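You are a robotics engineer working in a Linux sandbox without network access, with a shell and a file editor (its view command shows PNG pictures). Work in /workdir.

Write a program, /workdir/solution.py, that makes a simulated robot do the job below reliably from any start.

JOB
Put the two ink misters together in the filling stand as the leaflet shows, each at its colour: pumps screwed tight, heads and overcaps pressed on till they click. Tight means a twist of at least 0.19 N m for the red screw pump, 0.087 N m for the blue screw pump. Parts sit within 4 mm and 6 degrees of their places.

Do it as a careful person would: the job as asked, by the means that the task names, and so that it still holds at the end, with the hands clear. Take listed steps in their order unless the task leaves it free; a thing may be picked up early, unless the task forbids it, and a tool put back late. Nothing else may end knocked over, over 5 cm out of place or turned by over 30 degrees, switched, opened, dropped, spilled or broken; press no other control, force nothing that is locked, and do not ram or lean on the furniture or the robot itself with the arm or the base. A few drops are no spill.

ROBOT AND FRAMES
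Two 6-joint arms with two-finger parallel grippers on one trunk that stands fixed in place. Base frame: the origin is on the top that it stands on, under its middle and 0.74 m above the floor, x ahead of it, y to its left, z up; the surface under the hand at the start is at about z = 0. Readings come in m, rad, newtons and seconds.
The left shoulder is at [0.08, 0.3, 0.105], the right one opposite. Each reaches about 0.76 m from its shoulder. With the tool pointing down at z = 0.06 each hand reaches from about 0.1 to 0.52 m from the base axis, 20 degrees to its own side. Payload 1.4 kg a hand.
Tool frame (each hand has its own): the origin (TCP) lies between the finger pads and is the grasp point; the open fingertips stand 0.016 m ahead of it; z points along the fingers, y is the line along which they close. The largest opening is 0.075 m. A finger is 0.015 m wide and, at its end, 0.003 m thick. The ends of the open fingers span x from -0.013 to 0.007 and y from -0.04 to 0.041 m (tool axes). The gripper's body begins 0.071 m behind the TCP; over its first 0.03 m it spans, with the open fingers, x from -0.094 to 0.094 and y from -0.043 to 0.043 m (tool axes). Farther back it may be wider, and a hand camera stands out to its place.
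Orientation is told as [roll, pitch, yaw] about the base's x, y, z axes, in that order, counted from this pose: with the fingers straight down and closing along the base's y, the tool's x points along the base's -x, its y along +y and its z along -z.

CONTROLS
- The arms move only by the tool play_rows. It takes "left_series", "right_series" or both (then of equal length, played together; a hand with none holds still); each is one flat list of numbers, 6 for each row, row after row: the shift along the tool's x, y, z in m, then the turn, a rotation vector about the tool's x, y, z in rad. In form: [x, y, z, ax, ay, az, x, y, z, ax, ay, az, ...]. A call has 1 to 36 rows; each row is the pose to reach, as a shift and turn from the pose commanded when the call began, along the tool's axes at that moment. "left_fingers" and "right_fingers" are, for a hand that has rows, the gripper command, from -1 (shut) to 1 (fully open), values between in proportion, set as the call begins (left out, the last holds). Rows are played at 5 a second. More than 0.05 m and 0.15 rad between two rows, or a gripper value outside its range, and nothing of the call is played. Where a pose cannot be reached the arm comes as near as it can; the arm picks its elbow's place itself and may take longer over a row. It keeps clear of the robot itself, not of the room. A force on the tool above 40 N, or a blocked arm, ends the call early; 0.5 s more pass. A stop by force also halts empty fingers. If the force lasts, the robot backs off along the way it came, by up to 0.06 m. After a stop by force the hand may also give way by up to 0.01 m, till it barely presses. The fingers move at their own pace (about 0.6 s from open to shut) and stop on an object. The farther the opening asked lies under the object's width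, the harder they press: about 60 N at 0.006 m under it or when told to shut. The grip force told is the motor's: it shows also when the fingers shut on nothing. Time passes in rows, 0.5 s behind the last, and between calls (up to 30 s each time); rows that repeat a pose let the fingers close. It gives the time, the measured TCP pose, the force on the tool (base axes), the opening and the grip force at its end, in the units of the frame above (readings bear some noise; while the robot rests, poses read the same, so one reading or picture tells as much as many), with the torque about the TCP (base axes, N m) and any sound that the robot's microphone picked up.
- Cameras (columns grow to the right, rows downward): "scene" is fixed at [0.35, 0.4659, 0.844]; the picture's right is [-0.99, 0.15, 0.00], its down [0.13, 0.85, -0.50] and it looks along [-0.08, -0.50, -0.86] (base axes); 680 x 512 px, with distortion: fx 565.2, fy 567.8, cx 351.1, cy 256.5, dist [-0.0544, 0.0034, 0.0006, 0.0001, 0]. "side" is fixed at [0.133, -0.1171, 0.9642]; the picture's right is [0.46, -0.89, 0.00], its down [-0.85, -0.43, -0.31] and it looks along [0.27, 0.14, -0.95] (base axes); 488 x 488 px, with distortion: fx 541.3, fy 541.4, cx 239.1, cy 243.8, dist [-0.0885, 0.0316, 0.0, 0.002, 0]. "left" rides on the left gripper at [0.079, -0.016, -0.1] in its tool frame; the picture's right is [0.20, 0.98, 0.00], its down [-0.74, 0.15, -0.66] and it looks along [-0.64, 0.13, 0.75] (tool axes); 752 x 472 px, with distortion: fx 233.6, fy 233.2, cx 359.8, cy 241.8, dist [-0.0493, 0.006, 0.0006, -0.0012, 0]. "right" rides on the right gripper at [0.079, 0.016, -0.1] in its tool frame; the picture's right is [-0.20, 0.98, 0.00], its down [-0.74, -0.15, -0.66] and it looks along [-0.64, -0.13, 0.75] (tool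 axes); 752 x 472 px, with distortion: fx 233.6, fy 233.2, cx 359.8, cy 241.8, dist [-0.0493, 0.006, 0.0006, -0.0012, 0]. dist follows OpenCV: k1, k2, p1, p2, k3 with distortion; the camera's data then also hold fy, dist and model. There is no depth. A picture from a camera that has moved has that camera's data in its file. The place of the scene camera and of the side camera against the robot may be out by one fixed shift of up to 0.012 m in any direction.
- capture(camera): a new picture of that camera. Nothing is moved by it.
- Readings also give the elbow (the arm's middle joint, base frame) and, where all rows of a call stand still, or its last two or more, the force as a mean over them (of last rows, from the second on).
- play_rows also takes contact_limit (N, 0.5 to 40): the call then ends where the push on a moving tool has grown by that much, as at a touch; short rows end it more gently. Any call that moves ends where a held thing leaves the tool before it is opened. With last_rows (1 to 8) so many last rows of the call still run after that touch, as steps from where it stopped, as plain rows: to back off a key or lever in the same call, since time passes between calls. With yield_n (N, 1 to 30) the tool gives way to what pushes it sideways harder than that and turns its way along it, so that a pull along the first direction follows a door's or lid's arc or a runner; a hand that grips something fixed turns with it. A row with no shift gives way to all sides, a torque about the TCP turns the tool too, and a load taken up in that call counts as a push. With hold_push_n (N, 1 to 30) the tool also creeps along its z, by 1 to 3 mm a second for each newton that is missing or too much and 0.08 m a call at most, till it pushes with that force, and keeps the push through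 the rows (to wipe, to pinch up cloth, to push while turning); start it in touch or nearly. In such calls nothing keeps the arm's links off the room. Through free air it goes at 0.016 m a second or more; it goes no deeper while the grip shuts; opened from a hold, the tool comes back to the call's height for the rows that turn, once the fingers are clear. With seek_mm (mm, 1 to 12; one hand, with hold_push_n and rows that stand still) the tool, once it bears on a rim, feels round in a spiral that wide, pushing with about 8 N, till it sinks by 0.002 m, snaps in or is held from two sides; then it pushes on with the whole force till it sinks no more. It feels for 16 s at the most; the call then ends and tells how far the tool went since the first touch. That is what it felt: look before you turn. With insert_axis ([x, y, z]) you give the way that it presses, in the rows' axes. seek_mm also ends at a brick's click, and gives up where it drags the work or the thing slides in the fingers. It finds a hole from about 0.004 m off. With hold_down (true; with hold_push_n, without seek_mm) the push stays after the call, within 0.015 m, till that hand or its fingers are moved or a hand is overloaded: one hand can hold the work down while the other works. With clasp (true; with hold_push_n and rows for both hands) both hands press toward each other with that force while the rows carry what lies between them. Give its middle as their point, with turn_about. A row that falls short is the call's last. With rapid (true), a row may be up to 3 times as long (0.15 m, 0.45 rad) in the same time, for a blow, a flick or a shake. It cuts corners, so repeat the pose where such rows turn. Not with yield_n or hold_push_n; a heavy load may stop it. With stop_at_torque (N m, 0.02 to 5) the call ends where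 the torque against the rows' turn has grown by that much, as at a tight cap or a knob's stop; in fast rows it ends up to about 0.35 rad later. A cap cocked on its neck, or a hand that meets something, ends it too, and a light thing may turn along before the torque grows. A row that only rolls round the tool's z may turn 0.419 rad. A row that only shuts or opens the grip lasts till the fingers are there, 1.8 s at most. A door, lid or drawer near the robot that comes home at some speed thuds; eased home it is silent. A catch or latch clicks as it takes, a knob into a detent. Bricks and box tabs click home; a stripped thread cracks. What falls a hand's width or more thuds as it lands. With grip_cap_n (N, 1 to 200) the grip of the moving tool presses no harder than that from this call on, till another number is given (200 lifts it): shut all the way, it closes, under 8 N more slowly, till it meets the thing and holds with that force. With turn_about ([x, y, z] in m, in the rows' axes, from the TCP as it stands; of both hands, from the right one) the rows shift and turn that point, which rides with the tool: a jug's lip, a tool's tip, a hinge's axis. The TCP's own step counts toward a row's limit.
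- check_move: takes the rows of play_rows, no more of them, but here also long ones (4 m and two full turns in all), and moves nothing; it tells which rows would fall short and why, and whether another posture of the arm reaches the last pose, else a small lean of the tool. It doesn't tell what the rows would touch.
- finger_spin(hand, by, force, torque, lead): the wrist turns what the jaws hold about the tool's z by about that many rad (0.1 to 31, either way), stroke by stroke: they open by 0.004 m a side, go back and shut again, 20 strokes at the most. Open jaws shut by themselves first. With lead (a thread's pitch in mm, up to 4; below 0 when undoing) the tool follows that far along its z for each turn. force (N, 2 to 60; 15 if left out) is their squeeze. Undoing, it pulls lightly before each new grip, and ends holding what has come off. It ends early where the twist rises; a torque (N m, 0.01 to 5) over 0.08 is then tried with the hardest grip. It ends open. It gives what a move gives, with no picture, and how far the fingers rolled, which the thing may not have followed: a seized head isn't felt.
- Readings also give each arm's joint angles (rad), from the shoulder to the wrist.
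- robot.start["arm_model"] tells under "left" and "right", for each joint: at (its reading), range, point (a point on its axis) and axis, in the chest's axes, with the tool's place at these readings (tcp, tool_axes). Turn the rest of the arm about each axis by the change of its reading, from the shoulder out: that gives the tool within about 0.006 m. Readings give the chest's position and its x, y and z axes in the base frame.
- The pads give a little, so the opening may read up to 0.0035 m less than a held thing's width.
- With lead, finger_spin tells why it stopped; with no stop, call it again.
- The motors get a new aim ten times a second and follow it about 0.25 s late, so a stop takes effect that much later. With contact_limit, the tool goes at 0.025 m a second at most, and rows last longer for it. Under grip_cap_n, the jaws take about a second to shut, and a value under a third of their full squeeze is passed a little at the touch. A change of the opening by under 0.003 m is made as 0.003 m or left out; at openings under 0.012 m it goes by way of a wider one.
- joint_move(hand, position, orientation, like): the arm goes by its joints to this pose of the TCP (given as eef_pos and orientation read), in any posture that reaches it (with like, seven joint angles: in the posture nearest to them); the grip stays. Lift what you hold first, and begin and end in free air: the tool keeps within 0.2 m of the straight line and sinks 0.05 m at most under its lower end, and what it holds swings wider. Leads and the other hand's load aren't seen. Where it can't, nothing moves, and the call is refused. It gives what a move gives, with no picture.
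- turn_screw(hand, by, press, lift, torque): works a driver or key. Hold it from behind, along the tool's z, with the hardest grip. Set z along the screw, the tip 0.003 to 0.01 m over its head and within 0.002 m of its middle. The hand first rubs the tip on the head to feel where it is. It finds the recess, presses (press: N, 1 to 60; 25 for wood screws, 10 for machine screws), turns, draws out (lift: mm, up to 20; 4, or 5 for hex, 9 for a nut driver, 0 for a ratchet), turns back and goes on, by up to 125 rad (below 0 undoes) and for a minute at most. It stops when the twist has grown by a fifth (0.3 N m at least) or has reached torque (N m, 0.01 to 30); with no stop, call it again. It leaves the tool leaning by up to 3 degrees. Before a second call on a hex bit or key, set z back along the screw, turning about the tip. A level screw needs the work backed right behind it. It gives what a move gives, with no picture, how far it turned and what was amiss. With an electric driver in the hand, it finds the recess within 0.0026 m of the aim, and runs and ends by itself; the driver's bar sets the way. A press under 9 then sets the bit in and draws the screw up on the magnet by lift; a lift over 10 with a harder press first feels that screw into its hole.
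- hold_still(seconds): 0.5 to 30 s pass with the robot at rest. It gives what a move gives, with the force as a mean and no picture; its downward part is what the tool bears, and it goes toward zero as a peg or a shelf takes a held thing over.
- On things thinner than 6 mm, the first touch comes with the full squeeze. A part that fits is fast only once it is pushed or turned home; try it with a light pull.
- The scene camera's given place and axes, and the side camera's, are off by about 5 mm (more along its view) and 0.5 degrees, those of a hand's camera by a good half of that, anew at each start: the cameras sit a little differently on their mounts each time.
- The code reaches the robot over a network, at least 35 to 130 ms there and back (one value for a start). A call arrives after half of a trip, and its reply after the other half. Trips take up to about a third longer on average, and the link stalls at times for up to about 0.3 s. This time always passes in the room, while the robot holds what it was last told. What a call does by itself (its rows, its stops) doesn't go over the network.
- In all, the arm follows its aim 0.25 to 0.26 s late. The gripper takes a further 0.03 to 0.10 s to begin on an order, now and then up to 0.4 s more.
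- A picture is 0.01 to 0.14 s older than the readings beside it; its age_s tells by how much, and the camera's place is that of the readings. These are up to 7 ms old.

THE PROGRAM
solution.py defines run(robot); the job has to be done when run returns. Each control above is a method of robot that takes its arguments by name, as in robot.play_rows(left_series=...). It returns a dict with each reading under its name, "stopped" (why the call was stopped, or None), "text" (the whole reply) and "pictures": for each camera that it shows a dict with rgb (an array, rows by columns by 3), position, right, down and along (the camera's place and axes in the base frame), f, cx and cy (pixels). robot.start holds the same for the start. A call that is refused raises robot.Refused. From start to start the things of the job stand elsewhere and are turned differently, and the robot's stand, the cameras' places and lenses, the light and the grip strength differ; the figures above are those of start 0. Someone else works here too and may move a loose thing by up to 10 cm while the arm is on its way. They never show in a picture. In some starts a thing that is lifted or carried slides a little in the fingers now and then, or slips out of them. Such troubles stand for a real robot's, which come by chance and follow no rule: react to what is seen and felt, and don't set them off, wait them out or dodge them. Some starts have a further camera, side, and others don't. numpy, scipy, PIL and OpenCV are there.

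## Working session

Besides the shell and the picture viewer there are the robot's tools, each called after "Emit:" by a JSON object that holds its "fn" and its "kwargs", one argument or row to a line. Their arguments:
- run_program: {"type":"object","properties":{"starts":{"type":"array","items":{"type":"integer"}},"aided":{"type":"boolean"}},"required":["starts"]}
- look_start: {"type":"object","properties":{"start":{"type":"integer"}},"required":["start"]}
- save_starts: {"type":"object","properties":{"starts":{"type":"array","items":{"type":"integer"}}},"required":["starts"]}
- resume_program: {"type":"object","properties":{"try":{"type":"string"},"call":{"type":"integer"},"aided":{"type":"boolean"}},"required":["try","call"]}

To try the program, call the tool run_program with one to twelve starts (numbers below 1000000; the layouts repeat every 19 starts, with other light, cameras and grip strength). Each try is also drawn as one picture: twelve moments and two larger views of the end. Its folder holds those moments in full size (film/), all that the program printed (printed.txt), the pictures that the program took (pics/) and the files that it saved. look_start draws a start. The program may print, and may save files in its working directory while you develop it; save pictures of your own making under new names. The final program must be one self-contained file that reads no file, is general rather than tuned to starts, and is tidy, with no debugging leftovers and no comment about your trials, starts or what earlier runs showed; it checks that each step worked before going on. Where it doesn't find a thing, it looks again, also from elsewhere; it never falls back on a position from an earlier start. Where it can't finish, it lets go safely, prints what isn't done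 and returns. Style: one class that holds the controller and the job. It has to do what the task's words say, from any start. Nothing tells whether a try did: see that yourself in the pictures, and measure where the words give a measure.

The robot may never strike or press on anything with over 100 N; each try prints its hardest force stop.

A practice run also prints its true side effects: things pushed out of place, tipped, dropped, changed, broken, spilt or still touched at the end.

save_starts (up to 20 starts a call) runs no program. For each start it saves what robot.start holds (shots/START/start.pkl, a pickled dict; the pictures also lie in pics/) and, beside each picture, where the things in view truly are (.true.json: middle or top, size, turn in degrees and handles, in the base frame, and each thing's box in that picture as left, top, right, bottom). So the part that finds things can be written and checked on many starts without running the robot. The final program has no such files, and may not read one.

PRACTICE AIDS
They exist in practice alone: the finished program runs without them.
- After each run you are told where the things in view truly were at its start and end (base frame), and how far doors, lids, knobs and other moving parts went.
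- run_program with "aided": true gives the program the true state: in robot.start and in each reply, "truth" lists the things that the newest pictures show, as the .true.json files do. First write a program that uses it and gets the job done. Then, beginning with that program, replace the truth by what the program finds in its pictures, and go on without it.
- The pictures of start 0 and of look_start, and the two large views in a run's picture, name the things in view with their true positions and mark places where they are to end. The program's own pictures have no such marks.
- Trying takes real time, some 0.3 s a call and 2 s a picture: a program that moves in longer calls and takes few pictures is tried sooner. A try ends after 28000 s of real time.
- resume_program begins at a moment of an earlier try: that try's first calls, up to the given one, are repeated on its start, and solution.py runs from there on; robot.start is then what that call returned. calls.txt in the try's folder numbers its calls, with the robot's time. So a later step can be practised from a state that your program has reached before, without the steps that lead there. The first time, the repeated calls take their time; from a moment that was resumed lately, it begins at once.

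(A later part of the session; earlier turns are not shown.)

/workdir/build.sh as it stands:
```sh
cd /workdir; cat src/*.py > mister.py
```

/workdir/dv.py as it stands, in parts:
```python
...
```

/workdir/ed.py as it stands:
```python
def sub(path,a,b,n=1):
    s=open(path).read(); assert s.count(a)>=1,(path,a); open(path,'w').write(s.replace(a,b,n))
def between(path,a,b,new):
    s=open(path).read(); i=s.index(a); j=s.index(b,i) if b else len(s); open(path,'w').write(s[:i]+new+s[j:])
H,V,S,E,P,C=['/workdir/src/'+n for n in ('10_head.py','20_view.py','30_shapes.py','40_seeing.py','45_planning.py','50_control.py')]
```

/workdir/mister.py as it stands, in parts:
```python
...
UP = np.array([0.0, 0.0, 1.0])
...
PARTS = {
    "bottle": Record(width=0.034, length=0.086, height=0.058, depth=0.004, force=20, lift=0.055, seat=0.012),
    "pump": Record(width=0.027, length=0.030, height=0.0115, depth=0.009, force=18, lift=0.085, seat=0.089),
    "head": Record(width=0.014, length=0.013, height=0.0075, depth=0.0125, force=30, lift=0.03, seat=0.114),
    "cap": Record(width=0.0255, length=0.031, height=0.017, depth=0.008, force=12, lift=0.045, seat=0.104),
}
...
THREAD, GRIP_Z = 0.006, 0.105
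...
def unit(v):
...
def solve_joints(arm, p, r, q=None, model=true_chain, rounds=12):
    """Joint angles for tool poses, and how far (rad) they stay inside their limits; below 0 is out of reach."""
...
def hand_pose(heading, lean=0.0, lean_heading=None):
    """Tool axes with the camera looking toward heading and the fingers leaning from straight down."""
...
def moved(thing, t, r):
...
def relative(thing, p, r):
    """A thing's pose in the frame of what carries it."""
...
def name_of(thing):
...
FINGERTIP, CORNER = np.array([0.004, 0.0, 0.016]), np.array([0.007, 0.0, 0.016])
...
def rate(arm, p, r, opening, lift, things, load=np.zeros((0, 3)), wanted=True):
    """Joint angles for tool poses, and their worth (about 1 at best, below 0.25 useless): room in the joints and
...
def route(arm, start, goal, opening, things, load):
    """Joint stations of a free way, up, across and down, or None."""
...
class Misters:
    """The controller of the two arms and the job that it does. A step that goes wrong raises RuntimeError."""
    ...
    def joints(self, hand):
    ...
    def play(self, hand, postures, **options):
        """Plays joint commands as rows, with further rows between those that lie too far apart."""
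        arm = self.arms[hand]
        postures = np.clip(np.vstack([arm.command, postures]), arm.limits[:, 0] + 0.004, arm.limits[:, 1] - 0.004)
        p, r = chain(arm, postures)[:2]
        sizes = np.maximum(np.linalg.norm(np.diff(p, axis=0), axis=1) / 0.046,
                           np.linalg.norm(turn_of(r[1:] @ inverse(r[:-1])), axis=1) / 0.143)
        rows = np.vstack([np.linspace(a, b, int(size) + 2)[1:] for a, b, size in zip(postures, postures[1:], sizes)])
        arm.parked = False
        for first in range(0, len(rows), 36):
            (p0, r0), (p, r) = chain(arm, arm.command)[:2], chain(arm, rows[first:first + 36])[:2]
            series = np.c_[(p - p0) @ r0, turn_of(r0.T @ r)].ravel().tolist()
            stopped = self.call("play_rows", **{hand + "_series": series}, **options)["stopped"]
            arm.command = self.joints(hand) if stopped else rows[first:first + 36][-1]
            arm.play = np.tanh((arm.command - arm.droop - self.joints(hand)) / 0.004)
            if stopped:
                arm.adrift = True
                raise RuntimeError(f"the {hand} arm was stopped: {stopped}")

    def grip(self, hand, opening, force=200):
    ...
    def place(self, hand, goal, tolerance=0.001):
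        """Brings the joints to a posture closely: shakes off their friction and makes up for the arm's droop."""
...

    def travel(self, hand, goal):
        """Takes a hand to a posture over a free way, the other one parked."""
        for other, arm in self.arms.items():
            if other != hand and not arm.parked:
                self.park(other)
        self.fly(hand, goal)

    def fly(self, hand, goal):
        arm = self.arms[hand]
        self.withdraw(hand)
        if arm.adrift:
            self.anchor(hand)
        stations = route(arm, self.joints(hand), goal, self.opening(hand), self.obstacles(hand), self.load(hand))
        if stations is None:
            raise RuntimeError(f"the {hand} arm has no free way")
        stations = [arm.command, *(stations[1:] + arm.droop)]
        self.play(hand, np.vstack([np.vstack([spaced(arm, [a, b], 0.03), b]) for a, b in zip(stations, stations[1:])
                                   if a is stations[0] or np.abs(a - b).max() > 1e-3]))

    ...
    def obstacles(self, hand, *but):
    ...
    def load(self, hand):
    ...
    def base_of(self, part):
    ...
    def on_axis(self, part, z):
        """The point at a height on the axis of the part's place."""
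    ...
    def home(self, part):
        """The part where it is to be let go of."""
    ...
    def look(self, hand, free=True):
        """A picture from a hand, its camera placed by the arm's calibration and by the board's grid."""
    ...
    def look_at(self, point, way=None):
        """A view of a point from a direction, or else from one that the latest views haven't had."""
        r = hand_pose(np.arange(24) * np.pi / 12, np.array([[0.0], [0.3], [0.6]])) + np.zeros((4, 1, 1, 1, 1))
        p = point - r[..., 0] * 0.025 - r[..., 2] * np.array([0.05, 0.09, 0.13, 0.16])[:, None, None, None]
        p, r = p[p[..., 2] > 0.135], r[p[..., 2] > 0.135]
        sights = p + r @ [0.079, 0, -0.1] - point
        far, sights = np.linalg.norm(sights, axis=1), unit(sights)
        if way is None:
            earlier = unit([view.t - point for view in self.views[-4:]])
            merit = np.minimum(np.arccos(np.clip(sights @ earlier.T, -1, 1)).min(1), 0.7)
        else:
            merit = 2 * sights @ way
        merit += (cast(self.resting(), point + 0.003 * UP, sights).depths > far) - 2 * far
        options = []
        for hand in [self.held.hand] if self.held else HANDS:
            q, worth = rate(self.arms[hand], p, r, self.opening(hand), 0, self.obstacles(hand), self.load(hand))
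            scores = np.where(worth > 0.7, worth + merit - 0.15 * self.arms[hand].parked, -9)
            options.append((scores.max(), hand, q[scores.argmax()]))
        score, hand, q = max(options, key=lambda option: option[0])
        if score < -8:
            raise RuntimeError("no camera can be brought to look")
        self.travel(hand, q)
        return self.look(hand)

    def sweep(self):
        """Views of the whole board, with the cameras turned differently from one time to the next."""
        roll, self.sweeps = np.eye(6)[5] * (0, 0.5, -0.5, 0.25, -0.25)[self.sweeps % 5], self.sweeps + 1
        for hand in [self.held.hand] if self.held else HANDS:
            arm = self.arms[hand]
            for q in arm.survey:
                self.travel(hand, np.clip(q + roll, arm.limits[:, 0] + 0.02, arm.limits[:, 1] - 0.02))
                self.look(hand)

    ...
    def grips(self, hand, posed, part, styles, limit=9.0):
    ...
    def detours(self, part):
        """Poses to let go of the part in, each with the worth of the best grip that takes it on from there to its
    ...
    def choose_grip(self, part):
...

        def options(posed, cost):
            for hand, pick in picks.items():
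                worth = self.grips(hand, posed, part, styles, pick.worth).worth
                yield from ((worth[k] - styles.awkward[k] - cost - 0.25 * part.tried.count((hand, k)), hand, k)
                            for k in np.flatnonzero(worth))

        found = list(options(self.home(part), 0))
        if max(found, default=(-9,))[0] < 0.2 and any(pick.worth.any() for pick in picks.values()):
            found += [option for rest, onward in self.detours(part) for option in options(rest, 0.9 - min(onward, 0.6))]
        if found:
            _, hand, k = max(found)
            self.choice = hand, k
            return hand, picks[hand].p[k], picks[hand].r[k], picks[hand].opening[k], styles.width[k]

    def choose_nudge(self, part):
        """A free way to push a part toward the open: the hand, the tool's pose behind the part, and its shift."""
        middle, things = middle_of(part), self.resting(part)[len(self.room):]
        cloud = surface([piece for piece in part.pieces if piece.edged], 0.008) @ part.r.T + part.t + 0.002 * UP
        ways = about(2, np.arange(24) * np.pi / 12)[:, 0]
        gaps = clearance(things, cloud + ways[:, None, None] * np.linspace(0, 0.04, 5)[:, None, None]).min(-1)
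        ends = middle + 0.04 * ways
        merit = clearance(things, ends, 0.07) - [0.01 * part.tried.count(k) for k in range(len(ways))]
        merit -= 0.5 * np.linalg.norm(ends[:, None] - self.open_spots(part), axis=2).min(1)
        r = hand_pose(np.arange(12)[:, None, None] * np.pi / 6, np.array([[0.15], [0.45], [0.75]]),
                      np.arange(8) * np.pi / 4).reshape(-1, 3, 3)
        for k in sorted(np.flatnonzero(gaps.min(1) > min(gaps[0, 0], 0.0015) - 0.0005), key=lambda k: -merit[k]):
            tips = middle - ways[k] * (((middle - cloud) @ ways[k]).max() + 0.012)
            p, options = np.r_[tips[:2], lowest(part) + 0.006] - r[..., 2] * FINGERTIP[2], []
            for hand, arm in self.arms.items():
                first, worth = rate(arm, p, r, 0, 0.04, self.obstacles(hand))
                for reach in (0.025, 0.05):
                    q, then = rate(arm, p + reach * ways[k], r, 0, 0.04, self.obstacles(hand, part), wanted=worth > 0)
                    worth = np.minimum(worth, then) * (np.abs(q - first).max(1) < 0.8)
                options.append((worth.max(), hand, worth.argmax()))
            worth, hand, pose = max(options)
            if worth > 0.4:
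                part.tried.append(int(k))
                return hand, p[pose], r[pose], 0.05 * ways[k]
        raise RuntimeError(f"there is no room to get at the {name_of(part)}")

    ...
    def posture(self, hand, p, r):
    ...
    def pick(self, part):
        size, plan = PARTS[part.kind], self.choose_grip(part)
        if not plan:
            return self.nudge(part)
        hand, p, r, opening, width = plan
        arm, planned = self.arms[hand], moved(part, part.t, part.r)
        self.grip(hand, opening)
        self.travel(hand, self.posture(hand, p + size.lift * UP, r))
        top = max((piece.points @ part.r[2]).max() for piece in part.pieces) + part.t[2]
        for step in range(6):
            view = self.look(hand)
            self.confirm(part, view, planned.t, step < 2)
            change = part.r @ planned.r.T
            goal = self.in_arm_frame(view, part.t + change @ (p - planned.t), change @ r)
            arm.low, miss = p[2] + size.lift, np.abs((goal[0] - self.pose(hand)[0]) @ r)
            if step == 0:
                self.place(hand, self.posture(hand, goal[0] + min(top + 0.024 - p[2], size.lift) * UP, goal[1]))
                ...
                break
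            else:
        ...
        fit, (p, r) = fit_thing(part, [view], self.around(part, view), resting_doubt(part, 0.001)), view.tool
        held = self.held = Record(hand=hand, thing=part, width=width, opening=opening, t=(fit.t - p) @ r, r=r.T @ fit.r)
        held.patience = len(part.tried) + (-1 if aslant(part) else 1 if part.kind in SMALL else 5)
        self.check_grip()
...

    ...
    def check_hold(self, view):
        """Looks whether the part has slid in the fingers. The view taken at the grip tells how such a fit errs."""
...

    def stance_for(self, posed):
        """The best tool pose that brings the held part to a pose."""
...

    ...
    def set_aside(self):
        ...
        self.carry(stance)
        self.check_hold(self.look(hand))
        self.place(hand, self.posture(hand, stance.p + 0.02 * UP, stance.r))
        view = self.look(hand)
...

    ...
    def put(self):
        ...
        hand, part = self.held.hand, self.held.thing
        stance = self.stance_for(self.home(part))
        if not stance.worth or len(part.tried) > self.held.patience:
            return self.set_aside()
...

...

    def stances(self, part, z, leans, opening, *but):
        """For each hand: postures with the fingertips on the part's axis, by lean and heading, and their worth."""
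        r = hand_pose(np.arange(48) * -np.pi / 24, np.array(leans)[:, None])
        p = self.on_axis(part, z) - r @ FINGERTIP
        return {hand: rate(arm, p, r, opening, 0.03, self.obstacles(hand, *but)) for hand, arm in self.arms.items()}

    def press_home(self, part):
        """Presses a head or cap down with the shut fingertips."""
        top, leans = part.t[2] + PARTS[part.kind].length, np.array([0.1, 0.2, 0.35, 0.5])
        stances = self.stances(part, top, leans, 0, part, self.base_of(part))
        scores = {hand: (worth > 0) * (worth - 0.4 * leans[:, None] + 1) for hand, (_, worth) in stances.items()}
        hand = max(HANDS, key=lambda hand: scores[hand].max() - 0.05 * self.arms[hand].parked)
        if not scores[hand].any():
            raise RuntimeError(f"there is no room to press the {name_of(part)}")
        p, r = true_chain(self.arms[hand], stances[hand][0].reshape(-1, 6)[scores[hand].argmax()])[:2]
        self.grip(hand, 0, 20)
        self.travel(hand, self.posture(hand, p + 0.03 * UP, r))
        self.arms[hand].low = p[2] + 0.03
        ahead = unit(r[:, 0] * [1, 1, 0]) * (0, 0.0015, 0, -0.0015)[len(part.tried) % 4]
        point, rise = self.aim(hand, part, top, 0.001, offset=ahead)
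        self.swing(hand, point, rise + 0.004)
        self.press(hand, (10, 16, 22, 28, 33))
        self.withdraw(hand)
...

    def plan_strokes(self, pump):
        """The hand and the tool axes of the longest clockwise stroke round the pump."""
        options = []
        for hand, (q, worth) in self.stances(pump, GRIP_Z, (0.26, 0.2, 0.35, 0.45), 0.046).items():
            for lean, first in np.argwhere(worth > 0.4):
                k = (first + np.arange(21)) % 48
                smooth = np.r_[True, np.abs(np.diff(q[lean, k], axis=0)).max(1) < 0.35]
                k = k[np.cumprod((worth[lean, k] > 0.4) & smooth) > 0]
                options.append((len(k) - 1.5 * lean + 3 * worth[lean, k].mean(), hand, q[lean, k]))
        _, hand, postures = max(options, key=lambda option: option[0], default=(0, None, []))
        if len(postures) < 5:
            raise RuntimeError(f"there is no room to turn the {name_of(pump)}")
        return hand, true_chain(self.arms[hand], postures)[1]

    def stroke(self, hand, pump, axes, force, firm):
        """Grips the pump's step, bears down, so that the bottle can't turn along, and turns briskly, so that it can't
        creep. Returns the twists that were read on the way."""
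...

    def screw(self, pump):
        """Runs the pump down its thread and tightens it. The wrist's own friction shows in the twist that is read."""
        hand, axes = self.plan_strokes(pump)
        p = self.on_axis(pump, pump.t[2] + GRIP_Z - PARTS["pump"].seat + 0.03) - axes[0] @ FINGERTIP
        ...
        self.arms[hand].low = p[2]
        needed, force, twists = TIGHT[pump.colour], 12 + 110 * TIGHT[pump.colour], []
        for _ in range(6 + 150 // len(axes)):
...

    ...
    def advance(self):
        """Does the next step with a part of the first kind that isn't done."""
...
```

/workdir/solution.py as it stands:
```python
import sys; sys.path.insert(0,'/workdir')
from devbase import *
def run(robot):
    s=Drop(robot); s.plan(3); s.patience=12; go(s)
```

```bash
cd /workdir && cat > /tmp/z.py <<'E'
from ed import *
sub(C,'''    def travel(self, hand, goal):
''','''    def way(self, hand, goal):
        arm = self.arms[hand]
        return route(arm, self.joints(hand), goal, self.opening(hand), self.obstacles(hand), self.load(hand))

    def best_reached(self, options, rise=0.0):
        """Of options, each with a merit, a hand and a tool pose, the best that a free way leads over, or None."""
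        for option in sorted(options, key=lambda option: -option.merit)[:24]:
            option.q, room = solve_joints(self.arms[option.hand], option.p + rise * UP, option.r)
            if room >= 0 and self.way(option.hand, option.q) is not None:
                return option
        return None

    def travel(self, hand, goal):
''')
sub(C,'''        stations = route(arm, self.joints(hand), goal, self.opening(hand), self.obstacles(hand), self.load(hand))
''','''        stations = self.way(hand, goal)
''')
between(C,'''            q, worth = rate(self.arms[hand], p, r, self.opening(hand), 0,''','''    def sweep(self):''','''            arm = self.arms[hand]
            worth = rate(arm, p, r, self.opening(hand), 0, self.obstacles(hand), self.load(hand))[1]
            options += [Record(merit=worth[k] + merit[k] - 0.15 * arm.parked, hand=hand, p=p[k], r=r[k])
                        for k in np.flatnonzero(worth > 0.7)]
        best = self.best_reached(options)
        if not best:
            raise RuntimeError("no camera can be brought to look")
        self.travel(best.hand, best.q)
        return self.look(best.hand)

''')
between(C,'''        def options(posed, cost):''','''    def choose_nudge''','''        def options(posed, cost):
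            for hand, pick in picks.items():
                worth = self.grips(hand, posed, part, styles, pick.worth).worth
                for k in np.flatnonzero(worth):
                    yield Record(merit=worth[k] - styles.awkward[k] - cost - 0.25 * part.tried.count((hand, k)),
                                 hand=hand, style=k, p=pick.p[k], r=pick.r[k], opening=pick.opening[k],
                                 width=styles.width[k])

        found = list(options(self.home(part), 0))
        if all(option.merit < 0.2 for option in found) and any(pick.worth.any() for pick in picks.values()):
            found += [option for rest, onward in self.detours(part) for option in options(rest, 0.9 - min(onward, 0.6))]
        distinct = {(option.hand, option.style): option for option in sorted(found, key=lambda option: option.merit)}
        return self.best_reached(distinct.values(), PARTS[part.kind].lift)

''')
between(C,'''        hand, p, r, opening, width = plan
''','''        top = max(''','''        hand, p, r, self.choice = plan.hand, plan.p, plan.r, (plan.hand, plan.style)
        arm, planned = self.arms[hand], moved(part, part.t, part.r)
        self.grip(hand, plan.opening)
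        self.travel(hand, plan.q)
''')
sub(C,'''        held = self.held = Record(hand=hand, thing=part, width=width, opening=opening, t=(fit.t - p) @ r, r=r.T @ fit.r)
''','''        held = self.held = relative(fit, p, r)
        held.hand, held.thing, held.width, held.opening = hand, part, plan.width, plan.opening
''')
between(C,'''    def stance_for(self, posed):''','''        self.check_hold(self.look(hand))
        self.place(hand, self.posture(hand, stance.p + 0.02''','''    def stance_for(self, goals):
        """The best tool pose that brings the held part to one of some poses, each given with its worth."""
        held, options = self.held, []
        style = Record(p=-(held.t @ held.r)[None], r=held.r.T[None], width=np.array([held.width]))
        for posed, onward in goals:
            found = self.grips(held.hand, posed, held.thing, style)
            options += [Record(merit=min(worth, onward) + 0.1 * worth, hand=held.hand, p=p, r=r, opening=opening)
                        for worth, p, r, opening in zip(found.worth, found.p, found.r, found.opening) if worth]
        return self.best_reached(options, PARTS[held.thing.kind].lift)

    def carry(self, stance):
        self.travel(stance.hand, stance.q)
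        self.arms[stance.hand].low, self.held.opening = stance.p[2] + PARTS[self.held.thing.kind].lift, stance.opening

    def set_aside(self):
        """Puts the held part down on the board, so that it can be gripped in a better way."""
        hand, part = self.held.hand, self.held.thing
        stance = self.stance_for(self.detours(part))
        if not stance:
            raise RuntimeError(f"there is no room to put the {name_of(part)} down")
        self.carry(stance)
''')
sub(C,'''        stance = self.stance_for(self.home(part))
        if not stance.worth or len''','''        stance = self.stance_for([(self.home(part), 1)])
        if not stance or len''')
between(C,'''    def stances(self, part, z, leans''','''        ahead = unit(r[:, 0]''','''    def stances(self, part, z, leans, opening, *but):
        """For each hand: tool poses with the fingertips on the part's axis, by lean and heading, rated."""
        r = hand_pose(np.arange(48) * -np.pi / 24, np.array(leans)[:, None])
        p = self.on_axis(part, z) - r @ FINGERTIP
        for hand, arm in self.arms.items():
            yield hand, p, r, *rate(arm, p, r, opening, 0.03, self.obstacles(hand, *but))

    def press_home(self, part):
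        """Presses a head or cap down with the shut fingertips."""
        top, leans = part.t[2] + PARTS[part.kind].length, (0.1, 0.2, 0.35, 0.5)
        options = [Record(merit=worth[i, k] - 0.4 * leans[i] - 0.05 * self.arms[hand].parked, hand=hand, p=p[i, k],
                          r=r[i, k])
                   for hand, p, r, _, worth in self.stances(part, top, leans, 0, part, self.base_of(part))
                   for i, k in np.argwhere(worth)]
        stance = self.best_reached(options, 0.03)
        if not stance:
            raise RuntimeError(f"there is no room to press the {name_of(part)}")
        hand = stance.hand
        self.grip(hand, 0, 20)
        self.travel(hand, stance.q)
        self.arms[hand].low = stance.p[2] + 0.03
''')
sub(C,'ahead = unit(r[:, 0] * [1, 1, 0]) * (0, 0.0015','ahead = unit(stance.r[:, 0] * [1, 1, 0]) * (0, 0.0015')
between(C,'''    def plan_strokes(self, pump):''','''    def stroke(self''','''    def plan_strokes(self, pump):
        """The longest clockwise stroke round the pump, as the tool's axes along it."""
        options = []
        for hand, p, r, q, worth in self.stances(pump, GRIP_Z, (0.26, 0.2, 0.35, 0.45), 0.046):
            for i, first in np.argwhere(worth > 0.4):
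                k = (first + np.arange(21)) % 48
                smooth = np.r_[True, np.abs(np.diff(q[i, k], axis=0)).max(1) < 0.35]
                k = k[np.cumprod((worth[i, k] > 0.4) & smooth) > 0]
                options.append(Record(merit=len(k) - 1.5 * i + 3 * worth[i, k].mean(), hand=hand, p=p[i, first],
                                      r=r[i, first], axes=r[i, k]))
        plan = self.best_reached([option for option in options if len(option.axes) > 4], 0.03 + THREAD)
        if not plan:
            raise RuntimeError(f"there is no room to turn the {name_of(pump)}")
        return plan

''')
between(C,'''        hand, axes = self.plan_strokes(pump)''','''        needed, force, twists''','''        plan = self.plan_strokes(pump)
        hand, axes = plan.hand, plan.axes
        self.grip(hand, 0.046)
        self.travel(hand, plan.q)
        self.arms[hand].low = plan.p[2] + 0.03 + THREAD
''')
E
sh py /tmp/z.py; sh build.sh; python3 -c "import mister"; awk 'length>120 {print FILENAME": "FNR}' src/*.py; sed -n '/    def look_at/,/    def sweep/p;/    def choose_grip/,/    def choose_nudge/p;/    def pick/,/    def gripping/p' mister.py
cat > /tmp/x.py <<'E'
from dv import *
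import glob,importlib.util
sp=importlib.util.spec_from_file_location('old','/tmp/mister_old.py'); O=importlib.util.module_from_spec(sp); sp.loader.exec_module(O)
class Stop(Exception): pass
def make(mod,path):
    s=mod.Misters.__new__(mod.Misters); vars(s).update(load(path))
    def travel(h,q): raise Stop(h,q)
    s.travel=travel; s.grip=lambda *a,**k:None
    return s
for run in ('054_start33','054_start29'):
  for f in sorted(glob.glob('/workdir/runs/%s/ck/s*.pkl'%run),key=lambda f:int(f.split('/s')[-1][:-4]))[:-1]:
    res=[]
    for mod in (O,M):
        s=make(mod,f); t=time.time()
        try: s.advance(); res.append(None)
        except Stop as e: res.append((e.args,time.time()-t))
        except Exception as e: res.append(repr(e)[:60])
    if all(isinstance(r,tuple) for r in res): print(f.split('/')[-1][:-4],'%s %.3f %.0f/%.0fs'%(res[0][0][0]==res[1][0][0],np.abs(res[0][0][1]-res[1][0][1]).max(),res[0][1],res[1][1]),end=' | ')
    else: print(f.split('/')[-1],res,end=' | ')
E
sh py /tmp/x.py
```

```text
    def look_at(self, point, way=None):
        """A view of a point from a direction, or else from one that the latest views haven't had."""
        r = hand_pose(np.arange(24) * np.pi / 12, np.array([[0.0], [0.3], [0.6]])) + np.zeros((4, 1, 1, 1, 1))
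        p = point - r[..., 0] * 0.025 - r[..., 2] * np.array([0.05, 0.09, 0.13, 0.16])[:, None, None, None]
        p, r = p[p[..., 2] > 0.135], r[p[..., 2] > 0.135]
        sights = p + r @ [0.079, 0, -0.1] - point
        far, sights = np.linalg.norm(sights, axis=1), unit(sights)
        if way is None:
            earlier = unit([view.t - point for view in self.views[-4:]])
            merit = np.minimum(np.arccos(np.clip(sights @ earlier.T, -1, 1)).min(1), 0.7)
        else:
            merit = 2 * sights @ way
        merit += (cast(self.resting(), point + 0.003 * UP, sights).depths > far) - 2 * far
        options = []
        for hand in [self.held.hand] if self.held else HANDS:
            arm = self.arms[hand]
            worth = rate(arm, p, r, self.opening(hand), 0, self.obstacles(hand), self.load(hand))[1]
            options += [Record(merit=worth[k] + merit[k] - 0.15 * arm.parked, hand=hand, p=p[k], r=r[k])
                        for k in np.flatnonzero(worth > 0.7)]
        best = self.best_reached(options)
        if not best:
            raise RuntimeError("no camera can be brought to look")
        self.travel(best.hand, best.q)
        return self.look(best.hand)

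    def sweep(self):
    def choose_grip(self, part):
        """A grip that also suits the part's place, or else a rest on the way. Grips that gave trouble count less."""
        styles = grip_styles(part.kind)
        picks = {hand: self.grips(hand, part, part, styles) for hand in HANDS}

        def options(posed, cost):
            for hand, pick in picks.items():
                worth = self.grips(hand, posed, part, styles, pick.worth).worth
                for k in np.flatnonzero(worth):
                    yield Record(merit=worth[k] - styles.awkward[k] - cost - 0.25 * part.tried.count((hand, k)),
                                 hand=hand, style=k, p=pick.p[k], r=pick.r[k], opening=pick.opening[k],
                                 width=styles.width[k])

        found = list(options(self.home(part), 0))
        if all(option.merit < 0.2 for option in found) and any(pick.worth.any() for pick in picks.values()):
            found += [option for rest, onward in self.detours(part) for option in options(rest, 0.9 - min(onward, 0.6))]
        distinct = {(option.hand, option.style): option for option in sorted(found, key=lambda option: option.merit)}
        return self.best_reached(distinct.values(), PARTS[part.kind].lift)

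    def choose_nudge(self, part):
    def pick(self, part):
        size, plan = PARTS[part.kind], self.choose_grip(part)
        if not plan:
            return self.nudge(part)
        hand, p, r, self.choice = plan.hand, plan.p, plan.r, (plan.hand, plan.style)
        arm, planned = self.arms[hand], moved(part, part.t, part.r)
        self.grip(hand, plan.opening)
        self.travel(hand, plan.q)
        top = max((piece.points @ part.r[2]).max() for piece in part.pieces) + part.t[2]
        for step in range(6):
            view = self.look(hand)
            self.confirm(part, view, planned.t, step < 2)
            change = part.r @ planned.r.T
            goal = self.in_arm_frame(view, part.t + change @ (p - planned.t), change @ r)
            arm.low, miss = p[2] + size.lift, np.abs((goal[0] - self.pose(hand)[0]) @ r)
            if step == 0:
                self.place(hand, self.posture(hand, goal[0] + min(top + 0.024 - p[2], size.lift) * UP, goal[1]))
            elif (miss < np.array([0.0015, 0.0012, 0.001]) * (1 + step / 4)).all():
                break
            else:
                self.glide(hand, *goal)
        else:
            raise RuntimeError(f"the fingers don't come to the {name_of(part)}")
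        self.grip(hand, 0, size.force)
        view = self.look(hand, free=False)
        fit, (p, r) = fit_thing(part, [view], self.around(part, view), resting_doubt(part, 0.001)), view.tool
        held = self.held = relative(fit, p, r)
        held.hand, held.thing, held.width, held.opening = hand, part, plan.width, plan.opening
        held.patience = len(part.tried) + (-1 if aslant(part) else 1 if part.kind in SMALL else 5)
        self.check_grip()
        square_in_fingers(held)
        posed = carried(held, p, r)
        fit = self.fit_held(posed, view, 1)
        held.seen, held.bias = relative(fit, view.t, view.r), relative(posed, fit.t, fit.r)
        self.take_up()

    def gripping(self):
s38 True 0.000 2/2s | s52 True 0.000 0/0s | s66 True 0.000 2/2s | s82 True 0.000 0/0s | s98 True 0.000 0/0s | s115 True 0.000 1/2s | s128 True 0.000 0/0s | s132 True 0.000 0/0s | s185 True 0.000 0/0s | s218 True 0.003 1/1s | s295 True 0.000 2/2s | s306 True 0.000 0/0s | s335 True 0.004 1/1s | s396 True 0.000 0/0s | s399 True 0.000 6/5s | s410 True 0.000 0/0s | s429 True 0.000 0/0s | s432 True 0.000 5/5s | s443 True 0.000 0/0s | s447 True 0.000 0/0s | s458 True 0.000 1/1s | s471 True 0.000 0/0s | s498 True 0.000 0/0s | s516 True 0.000 0/0s | s529 True 0.000 0/0s | s557 True 0.000 0/0s | s571 True 0.000 7/7s | s583 True 0.000 6/7s | s591 True 0.000 0/0s | s595 True 0.000 1/1s | s599 True 0.000 0/0s | s601 True 0.000 12/12s | s613 True 0.522 6/7s | s38 True 0.000 2/2s | s57 True 0.000 0/0s | s72 True 0.000 2/2s | s84 True 0.000 0/0s | s88 True 0.000 0/0s | s105 True 0.000 0/0s | s122 True 0.000 2/2s | s135 True 0.000 0/0s | s139 True 0.000 0/0s | s161 True 0.000 0/0s | s198 True 0.005 1/1s | s262 True 0.000 2/2s | s277 True 0.000 0/0s | s301 True 0.004 1/1s | s361 True 0.000 6/6s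 | s374 True 0.000 0/0s | s378 True 0.000 0/0s | s383 True 0.000 6/6s | s399 True 0.000 0/0s | s414 True 0.000 0/0s | s416 True 0.000 5/5s | s428 True 0.000 0/0s | s442 True 0.000 0/0s | s455 True 0.000 0/0s | s473 True 0.000 0/0s | s489 True 0.000 10/10s | s500 True 0.000 8/8s | s508 True 0.000 0/0s | s513 True 0.000 1/1s | s525 True 0.000 0/0s | s542 True 0.000 0/0s | 
```

```bash
cd /workdir && ls && cat res.sh drop.sh fresh.sh && wc -l src/*.py mister.py
```

```text
__pycache__
a1.py
a2.py
a3.py
a4.py
a5.py
a6.py
a7.py
a8.py
an1.py
an2.py
an3.py
an4.py
an5.py
build.sh
cam.py
dev.py
devbase.py
devbase_old.py
drop.sh
dv.py
ed.py
fresh.sh
grid.py
kin.py
lg.sh
mister.py
mon.sh
mon.txt
ov.sh
p1.txt
p2.txt
pics
pv.py
py
res.sh
runs
shots
show.py
solution.py
src
start0
t1.py
t2.py
t3.py
t4.py
t5.py
view
cat > /workdir/solution.py <<F
import sys; sys.path.insert(0,'/workdir')
from devbase import *
def run(robot):
    s=resume(robot,'$1',$2); s.patience=${3:-2}; go(s)
F
cat > /workdir/solution.py <<F
import sys; sys.path.insert(0,'/workdir')
from devbase import *
def run(robot):
    s=Drop(robot); s.plan(${1:-3}); s.patience=${2:-12}; go(s)
F
cat > /workdir/solution.py <<F
import sys; sys.path.insert(0,'/workdir')
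from devbase import *
def run(robot):
    s=Dev(robot); s.patience=${1:-2}; go(s)
F
   193 src/10_head.py
   186 src/20_view.py
   153 src/30_shapes.py
   235 src/40_seeing.py
   135 src/45_planning.py
   919 src/50_control.py
  1821 mister.py
  3642 total
```

```bash
cd /workdir && cat devbase.py && cat build.sh && cat ov.sh lg.sh
```

```text
import sys,pickle,time,os,traceback,functools
sys.path.insert(0,'/workdir')
import mister as M
from mister import *
np.set_printoptions(precision=1,suppress=True,linewidth=220)
KNOWN=('time_s','chest','taken','truth','head pan')+tuple(h+'_'+k for h in HANDS for k in ('eef','ori','force','mo','op','grip','joint','elb','mean'))+('left joints allow','right joints allow')
KIND={'stand':'stand','bottle':'bottle','pump':'pump','head':'head','overcap':'cap','rack':'rack'}
MID={'stand':15,'bottle':43,'pump':-16.5,'head':6.5,'cap':15.5,'rack':37}
def fmt(x):
    if isinstance(x,Record) and hasattr(x,'kind'): return name_of(x).replace(' ','_')
    if isinstance(x,Record): return '.'
    if isinstance(x,np.ndarray): return '.' if x.size>3 else str(x*1000)
    if isinstance(x,float): return '%.4g'%x
    return str(x)[:60]
class Saver(pickle.Pickler):
    def persistent_id(s,o):
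        if isinstance(o,np.ndarray) and o.dtype==np.uint8 and o.ndim==3: return s.ids.get(id(o))
class Loader(pickle.Unpickler):
    def persistent_load(s,pid):
        im=np.load(pid[0]+'.npy'); return blur(im,0.7) if pid[1] else im
def load(path): return Loader(open(path,'rb')).load()
class Dev(M.Misters):
    patience=2
    def __init__(s,robot):
        s.f=open('log.txt','w'); s.n=0; s.depth=0; s.tr={}; s.errs=[]; s.t0=time.time()
        super().__init__(robot)
    def say(s,*a): print(' '*s.depth+' '.join(str(x) for x in a),file=s.f,flush=True)
    def call(s,name,**k):
        s.n+=1
        try: r=super().call(name,**k)
        except RuntimeError: s.n-=0; raise
        for t in r.get('truth') or []: s.tr[t['name']]=t
        extra=[l for l in r['text'].split('\n') if not l.startswith(KNOWN)]
        if extra or r['stopped']: s.say('[%d %s]'%(s.n,name),r['stopped'],str(extra)[:300])
        return r
    def look(s,h,*a,**k):
        v=super().look(h,*a,**k); v.n=s.n; v.path=os.path.abspath('ck/%d'%s.n); os.makedirs('ck',exist_ok=True); np.save(v.path,v.rgb); v.truth=s.now.get('truth')
        s.say('look #%d call %d'%(v.number,s.n),h,'' if v.slack<1 else 'UNGAUGED',[name_of(t) for t in s.things.values() if t.missed==v.number] or '')
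        s.dump('v%d.pkl'%v.number,dict(view=v,things=s.things,room=s.room,held=s.held))
        return v
    def dump(s,name,d):
        os.makedirs('ck',exist_ok=True); p=Saver(open('ck/'+name,'wb')); p.ids={}
        for v in s.views:
            if hasattr(v,'path'): p.ids[id(v.rgb)]=(v.path,0); p.ids[id(v.smooth)]=(v.path,1)
        p.dump(d)
    def checkpoint(s):
        d={k:v for k,v in vars(s).items() if k not in ('robot','f')}; d['now']=dict(d['now'],pictures=None); s.dump('s%d.pkl'%s.n,d)
    def true(s,th):
        """true foot and axis in the job's frame"""
        def get(th):
            for n,t in s.tr.items():
                if KIND.get(n.split()[-1])==th.kind and (th.colour is None or n.startswith(th.colour)): return t
        t,st=get(th),s.things.get(('stand',None))
        if not t or st is None or st.t is None or not get(st): return ''
        w=(st.t-get(st)['centre'])*[1,1,0]; ax=(about(2,np.radians(t['yaw']))@about(1,np.radians(t['tilt'])))[:,2]
        return 'TRUE %s t%s y%.0f'%((np.array(t['centre'])+w-ax*MID[th.kind]/1000)*1000,t['tilt'],t['yaw'])
    def where(s,th): return '%s %s t%.1f %s'%(name_of(th),th.t*1000,np.degrees(np.arccos(np.clip(th.r[2,2],-1,1))),s.true(th))
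    def st(s,h):
        p,r=s.pose(h); return 'p %s l%.0f F %s Mz %s op %.1f g%.0f'%(p*1000,np.degrees(np.arccos(-r[2,2])),np.array(s.now[h+'_force']),s.now[h+'_moment'][2],s.now[h+'_opening']*1000,s.now[h+'_grip_force'])
    def survey(s):
        if not s.views: super().survey()
    def advance(s):
        s.checkpoint(); s.say('== CK %d t=%.0f real %.0f'%(s.n,s.now['time_s'],time.time()-s.t0),name_of(min([p for p in s.undone() if p.kind==s.undone()[0].kind],key=lambda p:p.put_off)))
        try: super().advance()
        except (TypeError,ValueError,KeyError,IndexError,AttributeError,NameError) as e: s.say(traceback.format_exc()); s.errs.append('%d:CRASH %r'%(s.n,e)); raise
        except RuntimeError as e: s.say('!! ',e); s.errs.append('%d:%s'%(s.n,e)); assert len(s.errs)<s.patience,'patience'; raise
    def check_hold(s,view):
        h=s.held; t0,r0,seen=h.t,h.r,h.seen; del FITS[:]; super().check_hold(view)
        s.say('hold',*(['SLID',(h.t-t0)*1000,np.degrees(turn_of(h.r@r0.T))] if np.linalg.norm(h.t-t0)>0.001 or np.linalg.norm(turn_of(h.r@r0.T))>0.02 else []),'sup',' '.join('%.2f'%f.support for f in FITS),'/%d'%FITS[0].expected,s.where(carried(h,*view.tool)))
    def follow(s,th,view):
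        t0=th.t; del FITS[:]
        try: super().follow(th,view)
        finally: s.say('follow d',(th.t-t0)*1000,'sup',' '.join('%.2f'%f.support for f in FITS),s.where(th))
    def inspect(s,h,th):
        try: super().inspect(h,th)
        finally: s.say('inspect sup %.2f/%d'%(FITS[-1].support,FITS[-1].expected),s.where(th),s.rel(th))
    def rel(s,th):
        if th.kind!='pump' or not s.tr: return ''
        y=(s.tr[th.colour+' screw pump']['yaw']-s.tr[th.colour+' spray bottle']['yaw'])%360; y0=vars(th).setdefault('y0',y)
        return 'REL %d'%((y-y0+180)%360-180)
    def find(s,th):
        super().find(th); s.say('found',s.where(th))
    def place(s,h,goal,*a):
        n=s.n; super().place(h,goal,*a); s.say('place',s.n-n,'calls err',(s.pose(h)[0]-true_chain(s.arms[h],goal)[0])*1000)
    def glide(s,h,p,r,*a,**k):
        super().glide(h,p,r,*a,**k); s.say('glide',s.n,'err',(s.pose(h)[0]-p)*1000,s.st(h))
FITS=[]
_fit=M.fit_thing
def fit_thing(*a,**k):
    f=_fit(*a,**k); FITS.append(f); del FITS[:-8]; return f
M.fit_thing=fit_thing
def traced(name,state):
    base=getattr(M.Misters,name)
    def f(s,*a,**k):
        if not state: s.say(name,*map(fmt,a))
        s.depth+=1
        try: r=base(s,*a,**k)
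        finally: s.depth-=1
        if state: s.say(name,s.n,*map(fmt,a),*([] if r is None else ['->',fmt(r)]),s.st(a[0]))
        return r
    setattr(Dev,name,f)
for n in 'tug nudge pick put set_aside aim enter press_home screw tell_ends look_at sweep recover release'.split():
    if hasattr(M.Misters,n): traced(n,0)
for n in 'grip swing push fly stroke'.split(): traced(n,1)
def resume(robot,run,n,cls=Dev):
    s=cls.__new__(cls); s.robot=robot; s.f=open('log.txt','w'); vars(s).update(load('/workdir/runs/%s/ck/s%d.pkl'%(run,n))); s.depth=0; s.t0=time.time(); s.errs=[]
    for th in list(s.things.values())+s.room:
        if not (th.kind=='bottle'): th.pieces=SHAPES[th.kind]
        if not hasattr(th,'tried'): th.tried=th.troubles; th.put_off=0; th.clicked=th is s.current and s.clicked
    vars(s).pop('undone',None); vars(s).setdefault('sweeps',1)
    return s
def go(s):
    try: s.work()
    except Exception: traceback.print_exc(file=s.f); print(traceback.format_exc()[-300:])
    s.checkpoint(); print('calls',s.n,'t %.0f'%s.now['time_s'],'; '.join(s.errs)[:400])
import re,random
class Drop(Dev):
    """opens the fingers on the way, to practise what follows a slip"""
    def plan(s,n,kinds=None):
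        seed=int(re.search(r'start(\d+)',os.getcwd())[1]); g=random.Random(seed)
        keys=g.sample([k for k in product(PARTS,HOLES) if not kinds or k[0] in kinds],n)
        s.drops={k:(g.choice(['lift','carry','carry']),g.uniform(0.1,1)) for k in keys}; s.phase=None; s.say('DROPS',s.drops)
        M.ENTRIES['pump'][1]=M.ENTRIES['pump'][1][:5]+(0.02 if seed%2 else 0.0017,)
    def pick(s,part):
        s.phase='lift'
        try: super().pick(part)
        finally: s.phase=None
    def carry(s,stance):
        s.phase='carry'
        try: super().carry(stance)
        finally: s.phase=None
    def play(s,hand,postures,**o):
        key=s.held and (s.held.thing.kind,s.held.thing.colour)
        if key and hand==s.held.hand and not o and key in s.drops and s.drops[key][0]==s.phase:
            ph,f=s.drops.pop(key); f=0.4+0.6*f if ph=='lift' else f
            super().play(hand,postures[:max(1,int(f*len(postures)))])
            s.say('DROP',key,ph,'%.2f'%f,s.st(hand)); s.errs.append('DROP %s %s %s'%(key[1],key[0],ph)); s.patience+=1
            s.grip(hand,s.held.width+0.012); s.grip(hand,0,20); s.arms[hand].adrift=True
            raise RuntimeError('dropped')
        super().play(hand,postures,**o)
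cd /workdir; cat src/*.py > mister.py
for d in /workdir/runs/$1*; do echo "$(basename $d): $(grep "== CK\|^!!" $d/log.txt | sed 's/== CK \([0-9]*\) t=[0-9]* real [0-9]* \(.\)[a-z]* \(.\).*/\1\2\3/' | cut -c1-50 | tr '\n' ' ') [$(grep '== CK' $d/log.txt | tail -1 | cut -d' ' -f6)s]"; done
# lg.sh run from to : condensed log between checkpoints
awk -v a=$2 -v b=${3:-99999} '/== CK/{f=($3>=a && $3<b)} f' /workdir/runs/$1*/log.txt | grep -v "follow d.*stand\|^ *look #[0-9]* call [0-9]* [a-z]* *$\|^ *place\|^ *aim\|^ *enter" | cut -c1-170
```

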